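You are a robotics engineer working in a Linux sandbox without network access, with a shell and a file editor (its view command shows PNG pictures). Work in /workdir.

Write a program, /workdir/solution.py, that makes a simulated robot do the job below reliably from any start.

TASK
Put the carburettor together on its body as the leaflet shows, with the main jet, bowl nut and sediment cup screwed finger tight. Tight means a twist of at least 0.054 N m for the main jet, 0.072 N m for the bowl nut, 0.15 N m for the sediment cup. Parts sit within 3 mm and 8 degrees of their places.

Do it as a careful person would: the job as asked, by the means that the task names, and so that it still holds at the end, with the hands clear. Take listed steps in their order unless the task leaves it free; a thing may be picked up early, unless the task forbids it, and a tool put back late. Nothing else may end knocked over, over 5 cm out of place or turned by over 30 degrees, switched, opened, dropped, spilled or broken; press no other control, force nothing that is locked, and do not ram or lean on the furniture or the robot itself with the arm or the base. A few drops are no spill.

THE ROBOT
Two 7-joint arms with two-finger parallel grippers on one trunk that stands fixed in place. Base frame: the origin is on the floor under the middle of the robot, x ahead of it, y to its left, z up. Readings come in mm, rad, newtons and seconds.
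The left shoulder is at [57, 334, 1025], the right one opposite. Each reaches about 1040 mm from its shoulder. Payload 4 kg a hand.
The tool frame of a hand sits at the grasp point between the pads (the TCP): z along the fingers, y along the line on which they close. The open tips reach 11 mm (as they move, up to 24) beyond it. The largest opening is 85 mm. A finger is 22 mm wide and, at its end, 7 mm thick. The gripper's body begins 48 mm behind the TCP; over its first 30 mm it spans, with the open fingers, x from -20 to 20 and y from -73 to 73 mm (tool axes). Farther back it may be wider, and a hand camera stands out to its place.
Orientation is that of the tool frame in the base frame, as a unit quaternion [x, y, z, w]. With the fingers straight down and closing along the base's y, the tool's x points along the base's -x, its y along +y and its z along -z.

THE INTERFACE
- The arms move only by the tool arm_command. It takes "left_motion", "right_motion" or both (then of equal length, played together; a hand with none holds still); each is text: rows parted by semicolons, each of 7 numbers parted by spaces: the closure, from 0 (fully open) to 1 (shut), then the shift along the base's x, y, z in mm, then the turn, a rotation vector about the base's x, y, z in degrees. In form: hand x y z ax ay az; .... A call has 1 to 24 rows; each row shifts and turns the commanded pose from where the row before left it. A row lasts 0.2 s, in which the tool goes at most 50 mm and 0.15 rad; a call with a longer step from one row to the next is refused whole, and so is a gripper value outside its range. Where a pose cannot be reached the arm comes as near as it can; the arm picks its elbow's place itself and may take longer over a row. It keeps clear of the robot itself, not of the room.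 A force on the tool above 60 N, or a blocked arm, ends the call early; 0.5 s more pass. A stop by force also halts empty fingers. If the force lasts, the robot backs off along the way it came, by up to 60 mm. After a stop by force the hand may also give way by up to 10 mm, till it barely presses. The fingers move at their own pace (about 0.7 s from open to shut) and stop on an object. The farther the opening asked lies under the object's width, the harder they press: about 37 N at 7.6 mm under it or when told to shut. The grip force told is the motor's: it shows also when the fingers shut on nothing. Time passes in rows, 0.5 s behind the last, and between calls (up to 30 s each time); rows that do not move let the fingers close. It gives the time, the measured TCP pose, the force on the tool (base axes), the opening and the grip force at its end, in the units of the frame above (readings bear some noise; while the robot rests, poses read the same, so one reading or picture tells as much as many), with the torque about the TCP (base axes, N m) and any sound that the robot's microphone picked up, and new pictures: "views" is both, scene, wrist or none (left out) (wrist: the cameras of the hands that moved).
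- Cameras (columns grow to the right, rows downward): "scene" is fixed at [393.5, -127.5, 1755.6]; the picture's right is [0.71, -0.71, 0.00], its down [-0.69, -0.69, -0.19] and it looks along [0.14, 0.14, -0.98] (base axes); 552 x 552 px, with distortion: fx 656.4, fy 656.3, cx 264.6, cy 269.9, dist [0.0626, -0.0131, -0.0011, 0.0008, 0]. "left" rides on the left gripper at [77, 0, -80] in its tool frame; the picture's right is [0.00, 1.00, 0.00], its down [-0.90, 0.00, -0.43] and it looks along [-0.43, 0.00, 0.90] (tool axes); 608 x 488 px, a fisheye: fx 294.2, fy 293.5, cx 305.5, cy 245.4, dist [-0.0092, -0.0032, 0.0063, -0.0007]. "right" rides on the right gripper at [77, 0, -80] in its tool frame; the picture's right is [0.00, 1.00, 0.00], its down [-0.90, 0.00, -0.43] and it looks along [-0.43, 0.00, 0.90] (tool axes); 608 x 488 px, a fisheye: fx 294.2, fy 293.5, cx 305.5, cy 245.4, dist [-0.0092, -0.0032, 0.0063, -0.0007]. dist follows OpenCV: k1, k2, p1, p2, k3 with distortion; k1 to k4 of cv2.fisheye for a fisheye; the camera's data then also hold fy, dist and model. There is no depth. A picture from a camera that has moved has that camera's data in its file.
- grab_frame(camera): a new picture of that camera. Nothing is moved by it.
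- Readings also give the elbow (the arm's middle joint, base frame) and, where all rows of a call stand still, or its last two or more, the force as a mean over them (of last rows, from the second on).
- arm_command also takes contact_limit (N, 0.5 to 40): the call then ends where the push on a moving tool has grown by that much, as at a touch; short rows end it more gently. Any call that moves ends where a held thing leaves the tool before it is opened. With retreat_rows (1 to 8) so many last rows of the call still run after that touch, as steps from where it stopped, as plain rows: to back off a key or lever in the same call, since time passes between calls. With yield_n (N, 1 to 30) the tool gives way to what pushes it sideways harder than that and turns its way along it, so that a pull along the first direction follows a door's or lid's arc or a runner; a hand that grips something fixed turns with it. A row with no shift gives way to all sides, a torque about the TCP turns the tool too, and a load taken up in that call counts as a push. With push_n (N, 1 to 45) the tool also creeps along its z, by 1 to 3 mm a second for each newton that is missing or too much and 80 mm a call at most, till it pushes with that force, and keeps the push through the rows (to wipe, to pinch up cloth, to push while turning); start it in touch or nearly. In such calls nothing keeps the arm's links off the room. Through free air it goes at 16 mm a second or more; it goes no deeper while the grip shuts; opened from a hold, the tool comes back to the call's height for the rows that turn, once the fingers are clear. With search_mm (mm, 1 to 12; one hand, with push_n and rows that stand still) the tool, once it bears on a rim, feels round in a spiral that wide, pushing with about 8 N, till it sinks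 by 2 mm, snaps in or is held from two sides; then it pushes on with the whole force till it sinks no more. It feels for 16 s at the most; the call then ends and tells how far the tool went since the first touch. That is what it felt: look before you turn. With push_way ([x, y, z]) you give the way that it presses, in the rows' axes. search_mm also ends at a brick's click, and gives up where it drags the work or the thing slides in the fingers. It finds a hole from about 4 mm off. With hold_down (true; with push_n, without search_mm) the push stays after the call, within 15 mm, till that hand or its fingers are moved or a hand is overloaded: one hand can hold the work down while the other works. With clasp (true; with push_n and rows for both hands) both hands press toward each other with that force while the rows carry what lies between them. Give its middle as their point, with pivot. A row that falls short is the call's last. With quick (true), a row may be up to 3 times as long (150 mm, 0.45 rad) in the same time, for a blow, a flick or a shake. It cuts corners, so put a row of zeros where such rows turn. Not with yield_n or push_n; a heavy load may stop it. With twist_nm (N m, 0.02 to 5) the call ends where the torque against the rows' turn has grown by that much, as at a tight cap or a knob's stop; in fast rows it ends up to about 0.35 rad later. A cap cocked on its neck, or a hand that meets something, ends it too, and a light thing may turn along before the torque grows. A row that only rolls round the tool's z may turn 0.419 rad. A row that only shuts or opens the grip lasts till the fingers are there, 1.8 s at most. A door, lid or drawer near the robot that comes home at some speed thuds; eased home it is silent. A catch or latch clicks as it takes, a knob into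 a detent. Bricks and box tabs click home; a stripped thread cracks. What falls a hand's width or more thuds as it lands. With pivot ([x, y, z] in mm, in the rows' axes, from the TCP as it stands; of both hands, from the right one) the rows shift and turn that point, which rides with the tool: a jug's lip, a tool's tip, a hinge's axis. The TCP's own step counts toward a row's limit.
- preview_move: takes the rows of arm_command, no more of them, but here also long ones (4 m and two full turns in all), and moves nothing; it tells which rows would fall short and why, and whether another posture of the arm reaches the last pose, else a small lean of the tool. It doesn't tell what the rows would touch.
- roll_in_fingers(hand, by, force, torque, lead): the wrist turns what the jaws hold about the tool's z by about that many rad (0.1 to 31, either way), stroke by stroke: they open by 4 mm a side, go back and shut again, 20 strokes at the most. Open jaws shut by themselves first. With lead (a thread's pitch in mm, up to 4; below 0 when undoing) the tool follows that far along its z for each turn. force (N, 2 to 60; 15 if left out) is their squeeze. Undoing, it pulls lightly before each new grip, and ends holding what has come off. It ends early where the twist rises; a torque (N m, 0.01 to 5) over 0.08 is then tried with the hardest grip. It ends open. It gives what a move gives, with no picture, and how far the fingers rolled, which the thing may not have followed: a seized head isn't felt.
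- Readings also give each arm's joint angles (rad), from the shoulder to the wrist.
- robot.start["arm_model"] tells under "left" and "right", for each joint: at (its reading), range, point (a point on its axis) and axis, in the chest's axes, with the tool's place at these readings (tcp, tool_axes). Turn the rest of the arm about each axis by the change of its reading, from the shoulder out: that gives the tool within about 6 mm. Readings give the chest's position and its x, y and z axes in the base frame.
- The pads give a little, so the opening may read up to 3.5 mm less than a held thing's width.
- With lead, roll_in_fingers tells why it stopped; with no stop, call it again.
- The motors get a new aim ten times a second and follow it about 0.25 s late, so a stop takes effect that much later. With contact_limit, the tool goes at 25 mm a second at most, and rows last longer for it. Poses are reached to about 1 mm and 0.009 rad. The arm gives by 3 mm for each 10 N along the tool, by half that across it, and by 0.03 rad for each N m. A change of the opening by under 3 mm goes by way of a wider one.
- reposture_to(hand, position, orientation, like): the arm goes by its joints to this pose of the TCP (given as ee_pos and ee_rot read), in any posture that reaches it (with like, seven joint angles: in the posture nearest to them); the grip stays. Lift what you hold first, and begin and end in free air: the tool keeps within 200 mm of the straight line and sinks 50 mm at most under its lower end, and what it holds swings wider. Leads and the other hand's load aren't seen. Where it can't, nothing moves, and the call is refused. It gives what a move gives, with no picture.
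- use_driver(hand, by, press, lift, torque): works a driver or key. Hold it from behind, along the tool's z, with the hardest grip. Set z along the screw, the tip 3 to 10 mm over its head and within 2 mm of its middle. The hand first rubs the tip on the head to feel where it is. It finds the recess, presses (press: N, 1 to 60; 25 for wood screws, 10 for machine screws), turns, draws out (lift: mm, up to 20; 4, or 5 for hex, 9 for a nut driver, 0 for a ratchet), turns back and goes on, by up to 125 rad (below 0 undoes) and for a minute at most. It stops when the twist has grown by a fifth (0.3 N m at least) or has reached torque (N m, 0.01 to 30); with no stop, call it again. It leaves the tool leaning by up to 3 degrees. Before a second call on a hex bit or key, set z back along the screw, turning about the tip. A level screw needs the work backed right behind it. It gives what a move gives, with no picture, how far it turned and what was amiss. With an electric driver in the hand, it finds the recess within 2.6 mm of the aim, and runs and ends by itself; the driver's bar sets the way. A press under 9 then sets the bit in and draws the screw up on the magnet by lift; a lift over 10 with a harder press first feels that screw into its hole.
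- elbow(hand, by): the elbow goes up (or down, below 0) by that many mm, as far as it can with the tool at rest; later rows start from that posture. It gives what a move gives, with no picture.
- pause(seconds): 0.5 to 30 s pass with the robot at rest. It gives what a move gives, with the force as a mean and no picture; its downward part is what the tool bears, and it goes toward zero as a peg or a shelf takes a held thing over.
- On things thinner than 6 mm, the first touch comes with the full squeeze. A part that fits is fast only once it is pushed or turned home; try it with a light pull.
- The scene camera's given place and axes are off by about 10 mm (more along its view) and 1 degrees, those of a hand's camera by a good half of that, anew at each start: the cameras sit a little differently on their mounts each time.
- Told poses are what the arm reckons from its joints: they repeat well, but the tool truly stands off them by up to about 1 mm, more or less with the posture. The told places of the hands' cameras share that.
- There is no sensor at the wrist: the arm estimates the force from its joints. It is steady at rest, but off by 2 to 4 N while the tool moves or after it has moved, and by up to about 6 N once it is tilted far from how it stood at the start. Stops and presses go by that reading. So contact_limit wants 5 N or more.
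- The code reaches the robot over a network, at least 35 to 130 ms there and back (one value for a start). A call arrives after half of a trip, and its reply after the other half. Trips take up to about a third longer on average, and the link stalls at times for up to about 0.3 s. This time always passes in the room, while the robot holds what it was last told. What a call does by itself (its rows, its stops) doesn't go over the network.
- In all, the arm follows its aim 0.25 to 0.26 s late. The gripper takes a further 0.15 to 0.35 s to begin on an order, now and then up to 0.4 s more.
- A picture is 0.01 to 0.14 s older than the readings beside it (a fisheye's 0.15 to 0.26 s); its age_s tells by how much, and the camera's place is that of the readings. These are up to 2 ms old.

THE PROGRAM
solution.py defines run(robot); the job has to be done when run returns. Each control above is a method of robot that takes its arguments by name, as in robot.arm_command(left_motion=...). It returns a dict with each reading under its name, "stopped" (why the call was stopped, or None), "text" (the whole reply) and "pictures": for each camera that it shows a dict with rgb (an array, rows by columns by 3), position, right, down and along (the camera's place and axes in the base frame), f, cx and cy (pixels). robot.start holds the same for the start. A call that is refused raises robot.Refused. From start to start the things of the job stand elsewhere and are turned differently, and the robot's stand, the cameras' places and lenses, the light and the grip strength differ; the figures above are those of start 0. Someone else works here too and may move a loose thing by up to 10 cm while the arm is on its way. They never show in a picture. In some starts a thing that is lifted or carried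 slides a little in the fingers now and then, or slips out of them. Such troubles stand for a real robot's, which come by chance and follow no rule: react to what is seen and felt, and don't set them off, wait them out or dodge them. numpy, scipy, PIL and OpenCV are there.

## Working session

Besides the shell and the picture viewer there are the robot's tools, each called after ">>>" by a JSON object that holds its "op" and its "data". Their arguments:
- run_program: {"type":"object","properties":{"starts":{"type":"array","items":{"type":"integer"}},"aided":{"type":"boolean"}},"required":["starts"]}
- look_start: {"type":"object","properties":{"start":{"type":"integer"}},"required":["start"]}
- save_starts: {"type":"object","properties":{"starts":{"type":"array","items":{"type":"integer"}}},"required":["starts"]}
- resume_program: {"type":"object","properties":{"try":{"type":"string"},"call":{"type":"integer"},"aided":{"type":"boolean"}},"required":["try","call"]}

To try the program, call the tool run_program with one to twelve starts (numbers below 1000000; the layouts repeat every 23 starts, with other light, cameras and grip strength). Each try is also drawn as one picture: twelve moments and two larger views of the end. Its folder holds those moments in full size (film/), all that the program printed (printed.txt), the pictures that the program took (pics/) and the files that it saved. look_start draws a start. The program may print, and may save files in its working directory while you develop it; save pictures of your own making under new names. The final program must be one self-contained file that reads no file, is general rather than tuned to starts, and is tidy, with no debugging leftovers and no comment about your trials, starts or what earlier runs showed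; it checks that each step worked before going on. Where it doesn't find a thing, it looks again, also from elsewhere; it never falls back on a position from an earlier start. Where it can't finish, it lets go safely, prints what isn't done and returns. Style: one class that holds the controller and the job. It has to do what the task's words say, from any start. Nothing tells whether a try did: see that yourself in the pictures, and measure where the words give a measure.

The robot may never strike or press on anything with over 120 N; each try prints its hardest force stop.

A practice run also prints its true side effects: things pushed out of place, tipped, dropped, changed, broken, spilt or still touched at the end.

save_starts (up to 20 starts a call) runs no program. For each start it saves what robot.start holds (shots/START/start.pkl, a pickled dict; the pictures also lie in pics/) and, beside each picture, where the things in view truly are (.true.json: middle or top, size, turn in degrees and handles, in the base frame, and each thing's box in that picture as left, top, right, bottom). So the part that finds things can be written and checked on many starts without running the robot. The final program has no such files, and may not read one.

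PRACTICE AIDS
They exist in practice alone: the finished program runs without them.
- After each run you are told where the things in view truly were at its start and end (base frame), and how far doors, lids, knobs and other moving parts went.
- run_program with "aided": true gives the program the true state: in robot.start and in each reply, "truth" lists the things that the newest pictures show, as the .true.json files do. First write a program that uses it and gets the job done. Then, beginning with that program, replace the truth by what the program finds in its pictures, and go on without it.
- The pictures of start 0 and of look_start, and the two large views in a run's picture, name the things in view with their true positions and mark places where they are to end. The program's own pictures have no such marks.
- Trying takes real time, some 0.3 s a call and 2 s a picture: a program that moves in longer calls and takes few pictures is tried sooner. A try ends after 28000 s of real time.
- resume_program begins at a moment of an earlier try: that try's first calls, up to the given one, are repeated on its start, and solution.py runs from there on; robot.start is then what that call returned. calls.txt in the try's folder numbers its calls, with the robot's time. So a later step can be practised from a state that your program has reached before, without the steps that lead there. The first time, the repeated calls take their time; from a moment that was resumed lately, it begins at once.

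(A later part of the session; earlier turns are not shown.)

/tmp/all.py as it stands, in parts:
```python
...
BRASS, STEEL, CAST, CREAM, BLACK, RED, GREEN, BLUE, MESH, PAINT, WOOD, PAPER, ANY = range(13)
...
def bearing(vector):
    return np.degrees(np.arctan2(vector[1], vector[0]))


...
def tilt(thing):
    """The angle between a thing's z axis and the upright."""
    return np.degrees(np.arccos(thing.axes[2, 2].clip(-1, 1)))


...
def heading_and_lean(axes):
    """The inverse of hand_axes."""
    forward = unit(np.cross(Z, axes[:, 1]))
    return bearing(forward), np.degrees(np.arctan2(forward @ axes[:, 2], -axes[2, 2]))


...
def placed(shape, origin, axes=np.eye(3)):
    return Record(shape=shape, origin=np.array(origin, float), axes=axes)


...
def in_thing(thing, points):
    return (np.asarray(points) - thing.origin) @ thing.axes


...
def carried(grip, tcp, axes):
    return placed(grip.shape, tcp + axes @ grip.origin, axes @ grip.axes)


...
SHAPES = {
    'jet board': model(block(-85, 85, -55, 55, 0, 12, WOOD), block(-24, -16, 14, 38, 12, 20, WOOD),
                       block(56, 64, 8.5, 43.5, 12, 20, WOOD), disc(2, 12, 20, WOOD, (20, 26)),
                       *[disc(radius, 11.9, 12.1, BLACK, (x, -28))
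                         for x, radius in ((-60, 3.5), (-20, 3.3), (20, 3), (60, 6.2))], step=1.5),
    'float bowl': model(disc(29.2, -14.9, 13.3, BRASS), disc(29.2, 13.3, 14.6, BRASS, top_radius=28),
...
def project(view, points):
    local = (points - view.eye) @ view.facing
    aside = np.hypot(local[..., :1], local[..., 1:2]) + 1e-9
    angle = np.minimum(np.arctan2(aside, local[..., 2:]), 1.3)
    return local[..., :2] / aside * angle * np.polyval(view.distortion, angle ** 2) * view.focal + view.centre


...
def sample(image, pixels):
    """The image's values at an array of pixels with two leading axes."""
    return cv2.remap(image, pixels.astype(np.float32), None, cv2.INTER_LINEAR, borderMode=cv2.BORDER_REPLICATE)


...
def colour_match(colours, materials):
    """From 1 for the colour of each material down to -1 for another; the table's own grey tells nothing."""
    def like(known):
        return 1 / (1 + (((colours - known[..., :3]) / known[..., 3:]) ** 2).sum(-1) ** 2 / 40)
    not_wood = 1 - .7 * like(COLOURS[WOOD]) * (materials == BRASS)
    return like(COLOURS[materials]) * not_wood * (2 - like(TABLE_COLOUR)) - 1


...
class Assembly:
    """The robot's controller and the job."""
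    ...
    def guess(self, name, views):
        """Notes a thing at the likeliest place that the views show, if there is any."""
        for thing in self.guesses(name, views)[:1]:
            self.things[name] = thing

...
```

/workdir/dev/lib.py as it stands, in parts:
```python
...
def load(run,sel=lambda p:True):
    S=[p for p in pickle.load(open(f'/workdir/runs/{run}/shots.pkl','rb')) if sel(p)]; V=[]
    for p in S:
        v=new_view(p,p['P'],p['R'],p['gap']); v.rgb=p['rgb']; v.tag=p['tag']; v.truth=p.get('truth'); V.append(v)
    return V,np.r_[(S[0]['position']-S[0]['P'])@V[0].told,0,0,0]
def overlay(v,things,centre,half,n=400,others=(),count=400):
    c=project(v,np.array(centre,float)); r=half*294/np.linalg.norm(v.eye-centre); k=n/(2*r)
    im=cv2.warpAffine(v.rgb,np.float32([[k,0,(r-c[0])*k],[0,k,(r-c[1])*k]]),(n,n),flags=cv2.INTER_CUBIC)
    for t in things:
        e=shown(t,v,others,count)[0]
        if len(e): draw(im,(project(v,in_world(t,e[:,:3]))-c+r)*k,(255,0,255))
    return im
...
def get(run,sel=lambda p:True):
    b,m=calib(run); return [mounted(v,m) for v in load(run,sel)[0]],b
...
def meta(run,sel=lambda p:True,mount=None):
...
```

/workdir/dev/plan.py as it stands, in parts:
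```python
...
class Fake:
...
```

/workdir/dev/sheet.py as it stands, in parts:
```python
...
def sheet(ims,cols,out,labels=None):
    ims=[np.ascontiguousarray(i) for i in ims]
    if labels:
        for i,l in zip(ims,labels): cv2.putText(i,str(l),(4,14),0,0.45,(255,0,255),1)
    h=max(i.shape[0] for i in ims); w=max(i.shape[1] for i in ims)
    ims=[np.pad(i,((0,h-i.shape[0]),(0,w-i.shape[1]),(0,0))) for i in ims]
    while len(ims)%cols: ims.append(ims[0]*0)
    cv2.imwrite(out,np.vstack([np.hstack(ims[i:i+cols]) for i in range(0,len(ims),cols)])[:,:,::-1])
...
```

View /workdir/v/a.png

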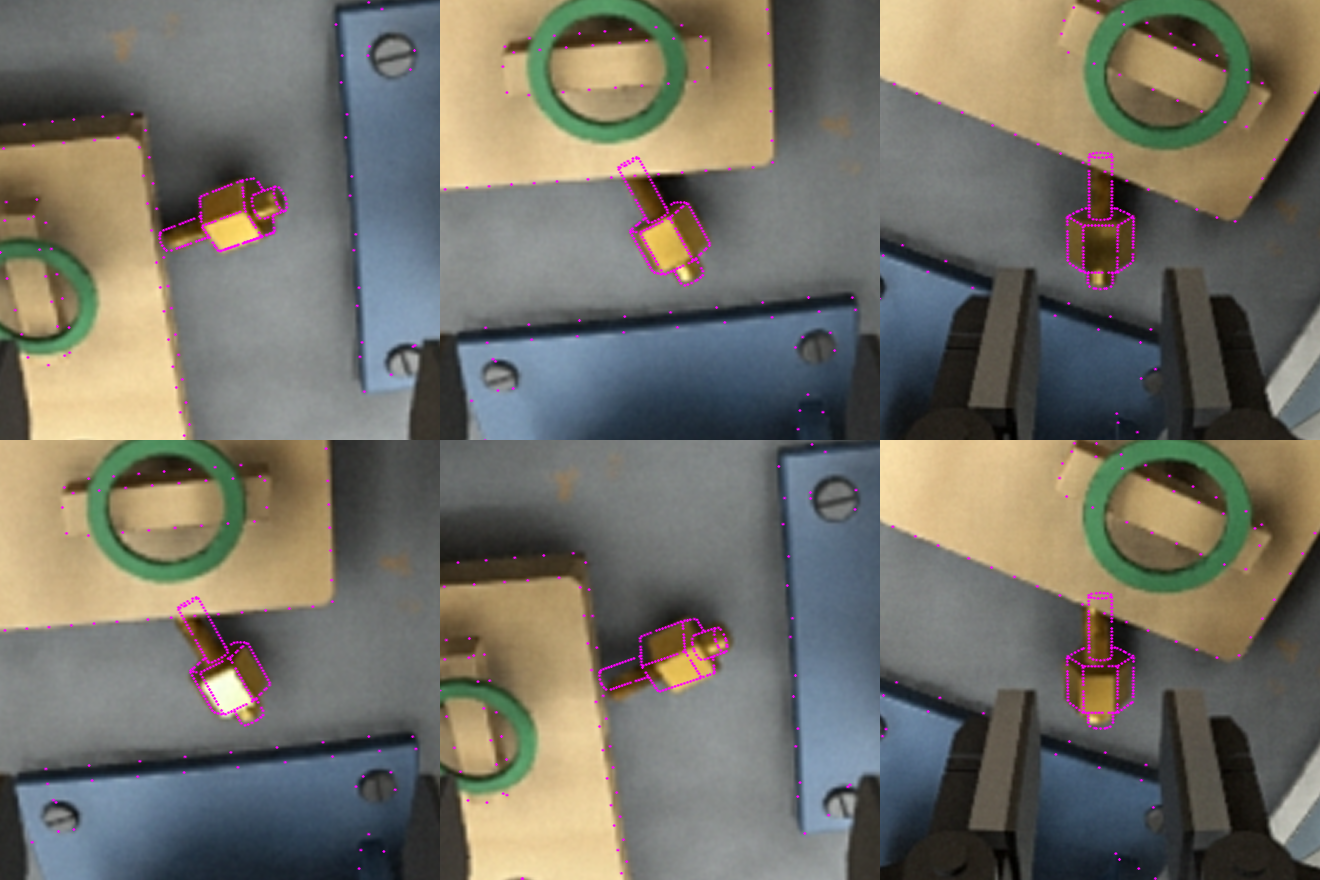

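View /workdir/v/b.png

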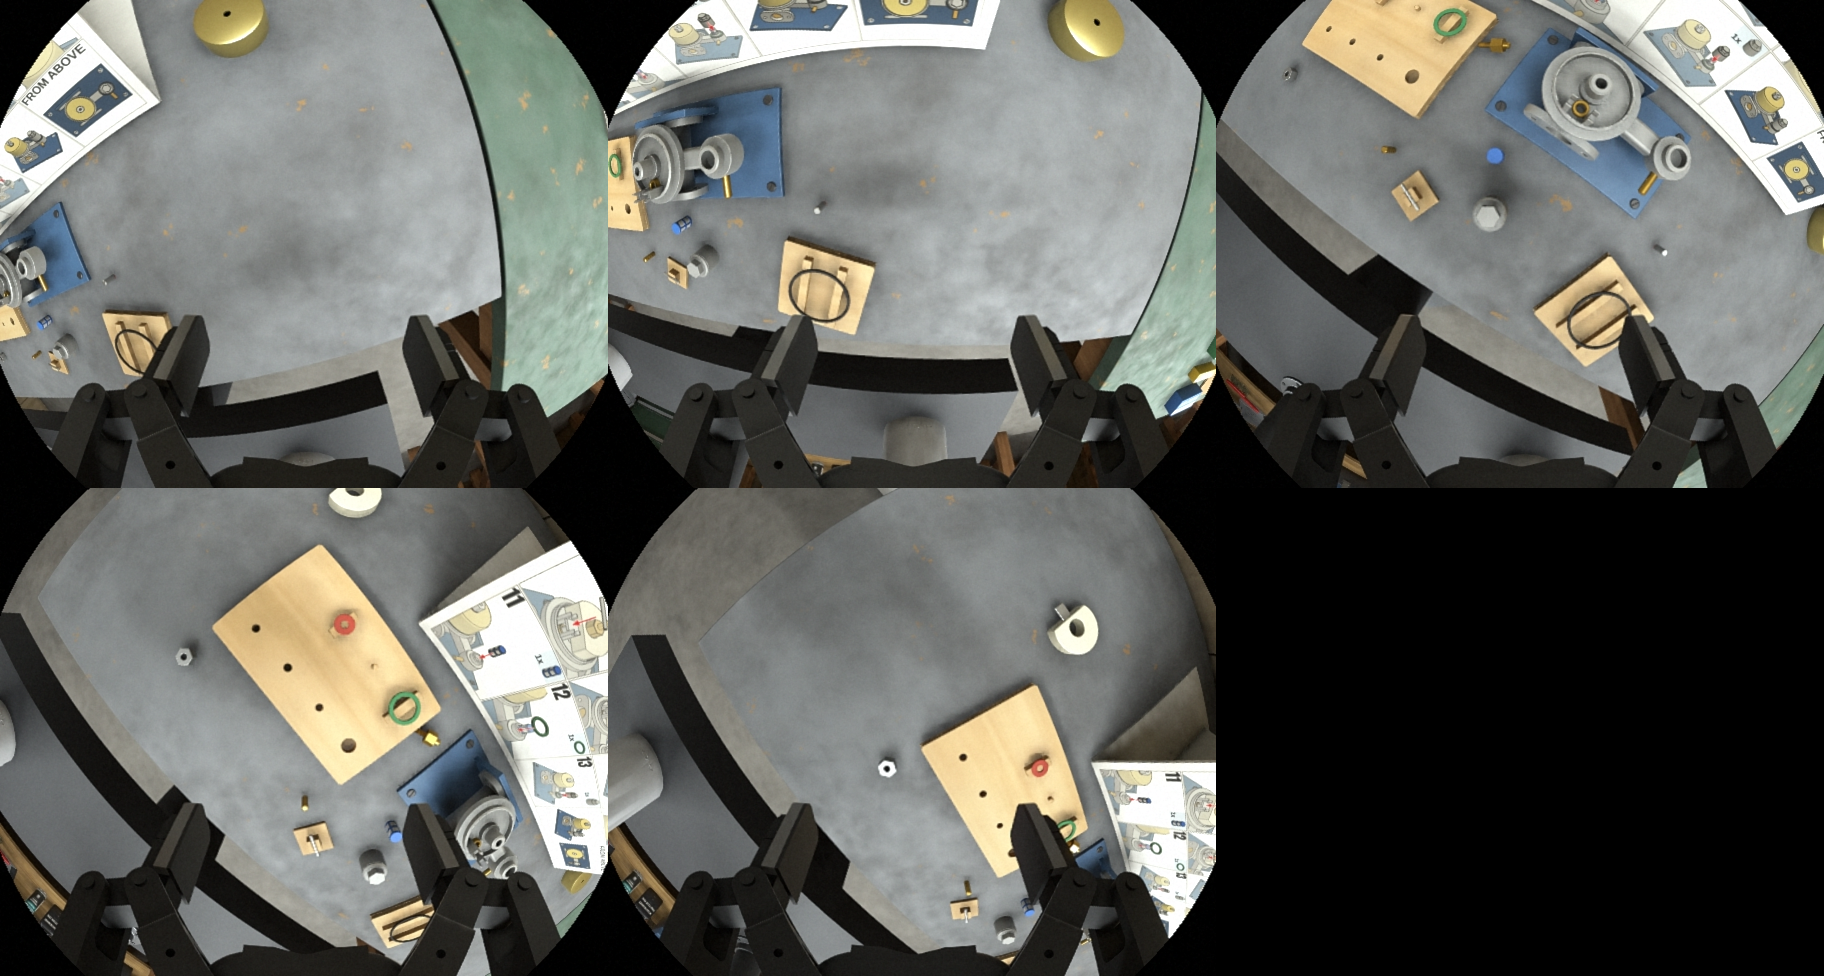

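```bash
cd /workdir/dev; cat > t1.py <<'E'
from lib import *
from plan import Fake
run='032_start15'; s=Assembly(Fake(15))
V=meta(run,lambda p:'survey' in p['stack']); body=V[-1].things['body']; T=V[-1].p['truth']
s.things={'body':body,'leaflet':V[-1].things['leaflet']}; s.table=body.origin[2]
f=Assembly.fit
def w(s,n,p,*a):
    r=f(s,n,p,*a); print('  ',n,p,'%.2f'%r[0],r[1].origin,round(tilt(r[1])),round(bearing(r[1].axes[:,0]))); return r
Assembly.fit=w
for n in list(SHAPES)[:4]:
    print(n,T[n]['centre'],T[n]['yaw'],in_thing(body,T[n]['centre'])); s.guess(n,V)
for v in V[6:]:
    print([ (colour_match(sample(v.colours,project(v,np.array([[T[n]['centre']]],float))),m).round(2).item(), sample(v.colours,project(v,np.array([[T[n]['centre']]],float)))[0,0]) for n,m in(('seal board',WOOD),('float bowl',BRASS),('jet board',WOOD))])
E
python3 t1.py
```

```text
jet board [434.0, 81.0, 750.0] -92.0 [-185.75  -20.93   10.04]
   jet board [431.17  88.29 749.96] 0.58 [433.64  81.71 740.  ] 0 -92
float bowl [574.0, -438.0, 755.0] -168.0 [333.21 119.22  15.04]
   float bowl [ 324.85 -227.77  749.96] 0.13 [ 323.46 -223.43  754.95] 0 1
   float bowl [451.83  31.97 749.96] -0.06 [464.82  27.99 776.16] 19 -79
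   float bowl [322.32 -31.72 749.96] -0.03 [327.07 -42.1  769.05] 90 -21
   float bowl [405.45  29.45 749.96] -0.01 [408.78  40.06 781.19] 90 -1
   float bowl [424.19 126.34 749.96] -0.07 [411.4  136.9  775.94] 19 -119
   float bowl [547.37 187.6  749.96] 0.01 [537.4  186.2  754.96] 0 0
   float bowl [242.15 135.92 749.96] -0.04 [237.15 124.96 769.05] 90 165
seal board [321.0, -228.0, 749.0] -105.0 [ 123.28 -133.84    9.04]
   seal board [429.57  77.95 749.96] 0.20 [427.89  65.9  739.96] 0 178
   seal board [431.38 120.19 749.96] 0.23 [454.93 128.9  739.96] 0 -4
   seal board [323.93 -35.55 749.96] -0.01 [316.4  -39.57 739.96] 0 159
   seal board [437.72  40.14 749.96] 0.20 [428.31  58.46 739.95] 0 -8
   seal board [ 571.83 -439.11  749.96] 0.00 [ 587.15 -438.19  739.96] 0 -20
notched rest [319.0, -35.0, 747.0] -113.0 [ -69.71 -135.9     7.04]
   notched rest [322.28 -36.31 749.96] 0.51 [318.95 -34.56 739.96] 0 -113
   notched rest [ 343.01 -256.3   749.96] 0.23 [ 336.19 -259.15  739.95] 0 74
   notched rest [ 353.61 -219.56  749.96] 0.41 [ 352.88 -210.72  739.96] 0 75
   notched rest [ 293.83 -206.57  749.96] 0.39 [ 300.8  -196.62  739.96] 0 75
   notched rest [477.26  20.65 749.96] 0.18 [474.6   31.31 739.95] 0 177
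   notched rest [453.92  49.83 749.96] 0.00 [452.66  49.04 739.96] 0 51
   notched rest [441.47  20.51 749.96] 0.00 [429.14  16.41 739.96] 0 1
   notched rest [475.39 101.33 749.96] 0.12 [450.19  78.51 739.96] 0 0
[(0.9900000095367432, array([ 0.18, -0.32,  0.1 ], dtype=float32)), (0.7400000095367432, array([ 0.12, -0.55,  0.02], dtype=float32)), (0.9599999785423279, array([ 0.14, -0.28,  0.3 ], dtype=float32))]
[(0.9900000095367432, array([ 0.17, -0.28,  0.22], dtype=float32)), (0.6499999761581421, array([ 0.12, -0.53,  0.11], dtype=float32)), (0.9900000095367432, array([ 0.15, -0.33,  0.32], dtype=float32))]
[(0.9900000095367432, array([ 0.17, -0.28,  0.33], dtype=float32)), (0.5400000214576721, array([ 0.11, -0.49, -0.09], dtype=float32)), (0.9900000095367432, array([ 0.17, -0.34,  0.43], dtype=float32))]
[(0.5899999737739563, array([ 0.11, -0.24,  0.54], dtype=float32)), (0.6700000166893005, array([ 0.12, -0.53, -0.03], dtype=float32)), (0.9900000095367432, array([ 0.17, -0.32,  0.41], dtype=float32))]
[(-0.9200000166893005, array([ 0.05, -0.13, -1.43], dtype=float32)), (-0.28999999165534973, array([ 0.06, -0.17, -1.31], dtype=float32)), (0.8799999952316284, array([ 0.13, -0.28,  0.56], dtype=float32))]
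```

```bash
cd /workdir/dev; grep -h -B3 "SLID" ../runs/03[0-2]*/log.txt | grep -v "^   #" | cut -c1-220; cat > t1.py <<'E'
from lib import *
ims=[]
for run in '032_start15','032_start16','032_start0':
    V=meta(run,lambda p:p.get('held')=='emulsion tube')[:5]
    for v in V:
        g=placed(SHAPES['emulsion tube'],*v.p['grip']); t=carried(g,v.p['P'],v.p['R'])
        ims.append(overlay(v,[t],t.origin,16,330,count=80))
    ims+=[ims[0]*0]*(5-len(V))
sheet(ims,5,'/workdir/v/a.png')
E
python3 t1.py
```

```text
= SLID [ 4.56 -0.   27.3 ] [-14.8  -0.2] hinge pin at [564.95 -92.9  771.99] tilt 15 | err [-1.1 -1.9 -9. ] true tilt 18
--
= SLID [ 4.4   0.   23.53] [ 0. -0.] hinge pin at [536.97 -14.19 775.07] tilt 0 | err [-1.  -2.2 -3.9] true tilt 15
--
= SLID [ 0.04  0.2  20.11] [24.3 -0.1] cup seal at [727.08 -12.59 811.85] tilt 21 | err [ 0.1 -0.6 -1.1] true tilt 21
--
= see_grip [-0.94  0.05 26.06] [-2.3 -0.1] merit 0.22 emulsion tube at [ 454.94 -104.95  851.87] tilt 1 | err [-1.1  0.  -0.1] true tilt 1
= SLID [-0.43  0.05 29.57] [-21.6  -0.1] emulsion tube at [ 456.15 -105.17  833.87] tilt 20 | err [-0.9 -0.2 -4.1] true tilt 2
--
> insert bowl seal
= SLID [ 0.26 27.26 16.58] [-0. -0.] bowl seal at [ 456.62 -454.53  851.66] tilt 0 | err [ 0.6 -0.5  1.7] true tilt 4
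--
> insert bowl nut
= SLID [-0.68  0.31 19.8 ] [-0.9  0.1] bowl nut at [ 453.48 -454.76  870.91] tilt 0 | err [-0.5  0.2 -1.1] true tilt 0
```

View /workdir/v/a.png

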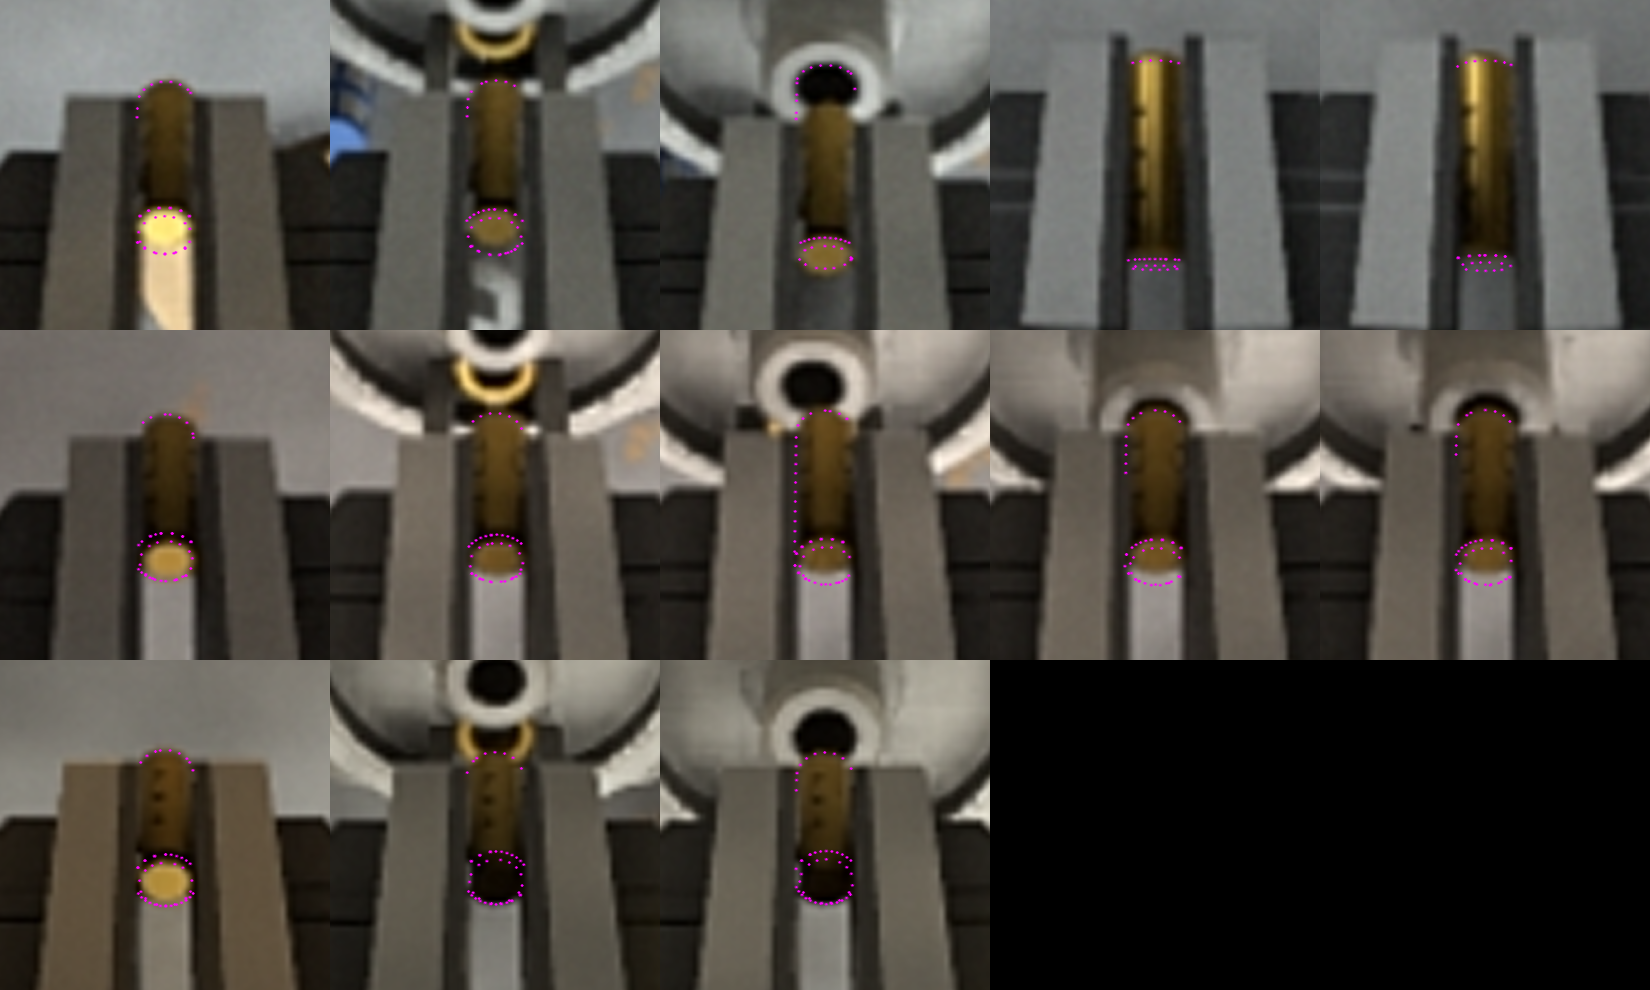

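```bash
cd /workdir/dev; cat > slid.py <<'E'
# true pose of held parts in the hand, per glimpse
from lib import *
for run in sys.argv[1:]:
    M=pickle.load(open(f'/workdir/runs/{run}/meta.pkl','rb')); last=None; print('\n==',run,end='')
    for p in M:
        h=p.get('held')
        if h and h in p['truth']:
            t=p['truth'][h]; g=(np.array(t['centre'])-p['P'])@p['R']; e=g-p['grip'][0]
            if h!=last: print('\n%-13s'%h,end='')
            print(' | %d %4.1f %4.1f %4.1f t%d'%(p['n'],*g,t['tilt']),end='')
        last=h
E
python3 slid.py 032_start16 032_start15 032_start9 | cut -c1-200; grep -n "slipped\|left the" ../runs/03[12]*/log.txt | cut -c1-250
```

```text
== 032_start16
emulsion tube | 69  1.4  0.0 24.8 t1 | 72  1.5  0.6 24.6 t1 | 75  1.4  0.2 24.6 t1 | 81  1.3  0.1 24.8 t3 | 88  1.8  0.5 25.5 t3 | 95  1.0  0.1 25.1 t4
main jet      | 124  0.6  0.3 19.4 t0 | 127  0.9  0.1 19.9 t0 | 130  0.5 -0.5 19.4 t0
float needle  | 176  4.1 -0.6 28.8 t3 | 179  4.3 -1.0 29.2 t3 | 182  4.4 -0.2 29.4 t3
float         | 213 -0.2  0.0 16.6 t0 | 216 -0.3 -0.2 17.6 t1 | 219 -0.5  0.1 17.3 t1
hinge pin     | 251  5.2  0.2 19.0 t13 | 254  5.2 -0.1 19.0 t12 | 257  4.9 -0.3 18.7 t12
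bowl seal     | 288  0.0 27.6 17.5 t4 | 291 -0.4 26.7 18.2 t4
bowl seal     | 393  0.1 -26.8 21.5 t2 | 396 -0.6 -27.1 21.1 t3 | 399 -0.5 -26.8 20.8 t3
float bowl    | 428  0.5 -0.1 13.6 t0 | 431  0.4 -0.2 14.1 t1 | 434  0.2  0.1 13.5 t1
fibre washer  | 466  0.1 -0.2 21.2 t1 | 469  0.3  0.2 20.9 t1 | 472  0.4 -0.6 21.0 t1
bowl nut      | 501 -2.8 -0.7 24.5 t90
bowl nut      | 524 -4.5 -0.5 23.5 t90
bowl nut      | 556 -3.3 -0.3 24.3 t90
bowl nut      | 580  0.1  0.2 20.9 t0 | 583 -0.2  0.5 18.7 t0
bowl nut      | 607 -0.5  0.2 19.6 t0 | 610 -0.4  0.4 19.2 t1 | 613 -0.2  0.2 20.4 t0
fuel strainer | 669  0.5 -0.3 25.5 t0 | 672 -0.3  0.1 25.1 t2 | 675 -0.4 -0.4 25.2 t2
cup seal      | 706  0.5  0.4 19.7 t2 | 709  0.5 -0.4 19.5 t2 | 712  0.4 -0.4 19.6 t2
sediment cup  | 757  0.2 -0.5 15.8 t0 | 760 -0.3 -0.2 16.4 t0 | 763 -0.5 -0.3 16.6 t0
== 032_start15
emulsion tube | 71  0.5  0.3 25.3 t1 | 74  0.1  0.1 25.9 t1 | 77  0.3 -0.1 25.4 t2
emulsion tube | 103 -6.6 -0.3 24.4 t90
emulsion tube | 128 -5.9 -0.0 25.5 t90
emulsion tube | 154 -0.5  0.4 25.8 t1 | 157 -0.3  0.2 25.6 t1 | 160  0.2  0.6 25.9 t1
== 032_start9
emulsion tube | 69 -2.1  0.2 24.6 t39
emulsion tube | 95  0.3 -0.1 27.2 t1 | 98  1.2 -0.1 27.3 t2 | 101  1.4 -0.3 27.2 t2
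main jet      | 133 -0.9 -0.4 20.3 t0 | 136 -0.1  0.1 20.4 t0 | 139 -0.7 -0.2 20.0 t0
float needle  | 179  0.7 -0.3 25.3 t89
float needle  | 205  4.1 -0.6 28.5 t2 | 208  3.4 -0.7 28.4 t2 | 211  3.4 -0.4 29.0 t2
float         | 240 -0.5  0.3 17.6 t0 | 243 -0.2 -0.2 17.3 t1 | 246  0.1  0.2 17.0 t2
hinge pin     | 275  4.6  0.1 19.1 t15 | 278  4.9 -0.1 19.2 t15 | 281  5.3  0.0 19.7 t15
bowl seal     | 310 -0.0 -27.0 19.7 t1 | 313 -0.1 -27.2 19.4 t1 | 316  0.4 -27.4 20.0 t0
float bowl    | 345 -0.5 -0.2 13.2 t0 | 348 -0.2  0.1 13.3 t1 | 351 -1.3 -0.2 13.7 t1
fibre washer  | 384  0.2 -0.6 21.5 t2 | 387  1.1 -0.2 21.0 t2 | 390  1.1 -0.2 21.7 t2
bowl nut      | 422 -0.1 -0.4 21.2 t0 | 425 -0.2  0.4 21.8 t1 | 428  0.6  0.2 21.6 t1
fuel strainer | 482 -1.2 -0.4 27.1 t1 | 485 -0.8 -0.1 26.9 t2 | 488 -1.5  0.2 26.5 t2
cup seal      | 518  0.9 -0.5 20.0 t1 | 521  1.3  0.4 20.0 t1 | 524  1.8  0.1 19.6 t1
sediment cup  | 564 -0.4 -0.5 17.2 t0 | 567  0.1 -0.1 17.3 t0 | 570 -0.4  0.1 17.7 t0
../runs/031_start2/log.txt:707:   #585 1185 arm_c 14  [ 597.7 -102.2  839.1] [38.3 -0. ] F [0.7 1.4 0.4] Tz 0.08 g 22.9 0.1 heard: thud | stopped in row 9 (right hand): the held thing left the tool; the commanded pose is now the measured one
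../runs/031_start2/log.txt:708:cup seal: it slipped out of the fingers
../runs/032_start16/log.txt:788:   #525 1098 arm_c 24  [ 418.6 -906.9  826.9] [-33.3  22.6] F [0.8 0.2 1.3] Tz 0.09 g 0.0 24.7 stopped in row 17 (right hand): the held thing left the tool; the commanded pose is now the measured one
../runs/032_start16/log.txt:789:bowl nut: it slipped out of the fingers
```

```bash
cd /workdir; for r in runs/03[0-2]*; do echo -n "$r "; awk '/^> pick bowl seal/{p=1} /^= see_grip/&&p{print last; p=0} /^   #/{match($0,/g [0-9.]+ [0-9.]+/); last=substr($0,RSTART,RLENGTH)}' $r/log.txt | tr '\n' ' '; echo; done; awk '/^> pick bowl seal/{p++} p==1' runs/032_start16/log.txt | head -42 | cut -c1-170
```

```text
runs/030_start13 
runs/030_start4 
runs/031_start2 g 4.4 21.0 
runs/031_start7 g 4.4 22.6 
runs/032_start0 g 4.3 33.6 
runs/032_start15 
runs/032_start16 g 4.4 29.1 g 4.8 29.3 
runs/032_start9 g 4.3 38.4 
> pick bowl seal
   #277 541 arm_c 4  [ 369.1 -636.   803.3] [-78.1   0.3] F [0.6 1.2 2. ] Tz 0.13 g 59.6 0.1 
   #278 542 arm_c 1  [ 369.1 -636.1  803.3] [-78.2   0.2] F [0.5 1.1 1.6] Tz 0.14 g 15.6 0.1 
   #279 543 arm_c 1  [ 369.7 -635.7  791.1] [-78.2  -0.1] F [-0.3  0.4  2.1] Tz 0.08 g 15.6 0.0 
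   #280 544 pause 1  [ 369.6 -635.7  791.5] [-78.2  -0.1] F [-0.3  0.6  1.6] Tz 0.07 g 15.6 0.0 
   #282 546 arm_c 6 cl [ 368.9 -635.8  779.6] [-78.2   0.2] F [0.8 0.8 1.4] Tz 0.23 g 15.6 0.0 
   #283 547 arm_c 1  [ 368.9 -635.8  779.5] [-78.2   0.2] F [1.  0.8 1.6] Tz 0.23 g 4.4 29.1 
   #284 548 pause 1  [ 368.9 -635.8  779.5] [-78.2   0.2] F [1.1 0.9 1.6] Tz 0.19 g 4.4 29.0 
   #285 550 arm_c 4  [ 368.9 -635.7  785.8] [-78.2   0.2] F [2.2 1.2 0.5] Tz 0.02 g 4.4 29.0 
   #286 551 arm_c 3  [ 369.2 -636.4  804.9] [-78.1   0.2] F [ 0.  -0.4  0.8] Tz -0.09 g 4.4 28.4 
   #287 552 pause 1  [ 369.  -636.3  804.4] [-78.2   0.2] F [0.4 0.1 0.6] Tz -0.02 g 4.4 29.1 
= see_grip [-1.01 27.2  20.74] [-0.4  0. ] merit 0.41 bowl seal at [ 342.15 -640.95  783.7 ] tilt 1 | err [ 0.1  1.  -3.3] true tilt 4
> insert bowl seal
   #289 556 arm_c 14  [ 456.3 -427.1  867.8] [0.1 0. ] F [1.  1.  1.8] Tz 0.02 g 4.4 28.5 
   #290 557 pause 1  [ 456.3 -427.3  868.3] [0.1 0. ] F [1.2 0.6 1.7] Tz 0.01 g 4.4 28.8 
= SLID [ 0.26 27.26 16.58] [-0. -0.] bowl seal at [ 456.62 -454.53  851.66] tilt 0 | err [ 0.6 -0.5  1.7] true tilt 4
bowl seal: it has slid in the fingers
> recover
   #292 558 arm_c 4  [ 455.6 -427.1  893. ] [0.1 0. ] F [0.6 0.8 1.1] Tz -0.26 g 4.4 28.9 
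> set_down
   #293 564 arm_c 21  [ 484.5 -771.5  781.3] [-136.     0.2] F [0.8 0.4 2.4] Tz -0.02 g 4.4 28.2 
   #294 567 arm_c 17 cl [ 484.6 -771.3  763.7] [-136.5    0. ] F [0.8 0.1 1.9] Tz -0.04 g 4.4 28.5 stopped in row 13 (right hand): the force on the tool changed by as muc
   #295 569 arm_c 1  [ 484.6 -771.3  763.9] [-136.4   -0.1] F [0.9 0.1 1.2] Tz -0.04 g 14.8 0.0 
   #296 570 arm_c 5  [ 484.  -771.1  793.9] [-136.4   -0.1] F [ 0.6  1.  -1.8] Tz -0.22 g 14.8 0.1 
> locate bowl seal
   #297 572 arm_c 1  [ 484.  -771.2  793.8] [-136.4   -0.1] F [ 0.7  1.1 -1.3] Tz -0.16 g 60.0 0.1 
   #298 574 arm_c 8  [ 465.5 -752.1  816.9] [-91.   -0.3] F [0.6 1.  1. ] Tz 0.08 g 60.0 0.0 
   #299 575 pause 1  [ 465.7 -752.1  816.5] [-91.1  -0.3] F [0.8 0.4 0.9] Tz 0.09 g 60.0 0.1 
   #301 578 arm_c 14  [ 465.7 -751.2  817.7] [-0.9  0.1] F [0.1 0.6 0.7] Tz 0.02 g 60.0 0.0 
   #302 580 pause 1  [ 466.  -751.2  817.9] [-1.   0.2] F [0.2 1.3 0.1] Tz 0.0 g 60.0 0.0 
= fit 0.32 seal board at [ 342.93 -641.6   739.66] tilt 0 | err [-0.1 -0.6 -9.3] true tilt 0
= fit -0.09 bowl seal at [ 468.66 -750.17  740.05] tilt 0 | err [  3.7  56.8 -64.9] true tilt 4
> look_over
   #304 584 arm_c 8  [ 446.8 -732.8  887.4] [-46.1  10.1] F [-0.4  0.5  1.4] Tz -0.01 g 60.0 0.1 
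   #305 585 pause 1  [ 447.1 -733.   886.9] [-46.   10.1] F [-0.8  0.3  1.6] Tz 0.03 g 60.0 0.0 
= fit 0.01 bowl seal at [ 336.57 -643.53  750.1 ] tilt 0 | err [ -72.4  129.5 -124.9] true tilt 11
= fit -0.01 bowl seal at [ 526.32 -665.6   740.05] tilt 0 | err [ 117.3  107.4 -134.9] true tilt 11
= fit 0.01 bowl seal at [ 527.13 -651.37  740.06] tilt 0 | err [ 118.1  121.6 -134.9] true tilt 11
= fit -0.05 bowl seal at [ 268.01 -876.63  740.05] tilt 0 | err [-141.  -103.6 -134.9] true tilt 11
= fit 0.01 bowl seal at [ 268.31 -942.98  740.06] tilt 0 | err [-140.7 -170.  -134.9] true tilt 11
= fit -0.03 bowl seal at [ 516.76 -627.12  740.06] tilt 0 | err [ 107.8  145.9 -134.9] true tilt 11
= fit -0.04 bowl seal at [ 522.73 -555.18  754.  ] tilt 0 | err [ 113.7  217.8 -121. ] true tilt 11
```

```bash
cd /workdir/dev; cat > t1.py <<'E'
from lib import *
V=meta('032_start16',lambda p:284<p['n']<330)[:8]
ims=[cv2.resize(v.rgb[130:430,150:460],None,fx=1.5,fy=1.5,interpolation=cv2.INTER_CUBIC) for v in V]
for v in V:
    t=v.p['truth']['bowl seal']; print(v.n,v.p['gap'],(np.array(t['centre'])-v.p['P'])@v.p['R'],t['tilt'],np.round(heading_and_lean(v.p['R'])))
sheet(ims,4,'/workdir/v/a.png')
E
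python3 t1.py
```

```text
288 4.4 [ 0.   27.56 17.45] 4 [-78.   0.]
291 4.4 [-0.35 26.74 18.25] 4 [0. 0.]
300 60.0 [ 0.07 55.67 12.66] 4 [-91.  -0.]
303 60.0 [-0.05 55.78 13.01] 4 [-1.  0.]
306 60.0 [ 0.15 55.18 12.18] 11 [-46.  10.]
309 60.0 [ 0.1  55.69 12.83] 11 [-54.  10.]
312 60.0 [ 0.17 55.6  12.73] 11 [-45.  10.]
315 60.0 [-0.69 55.22 12.07] 13 [-148.  -10.]
```

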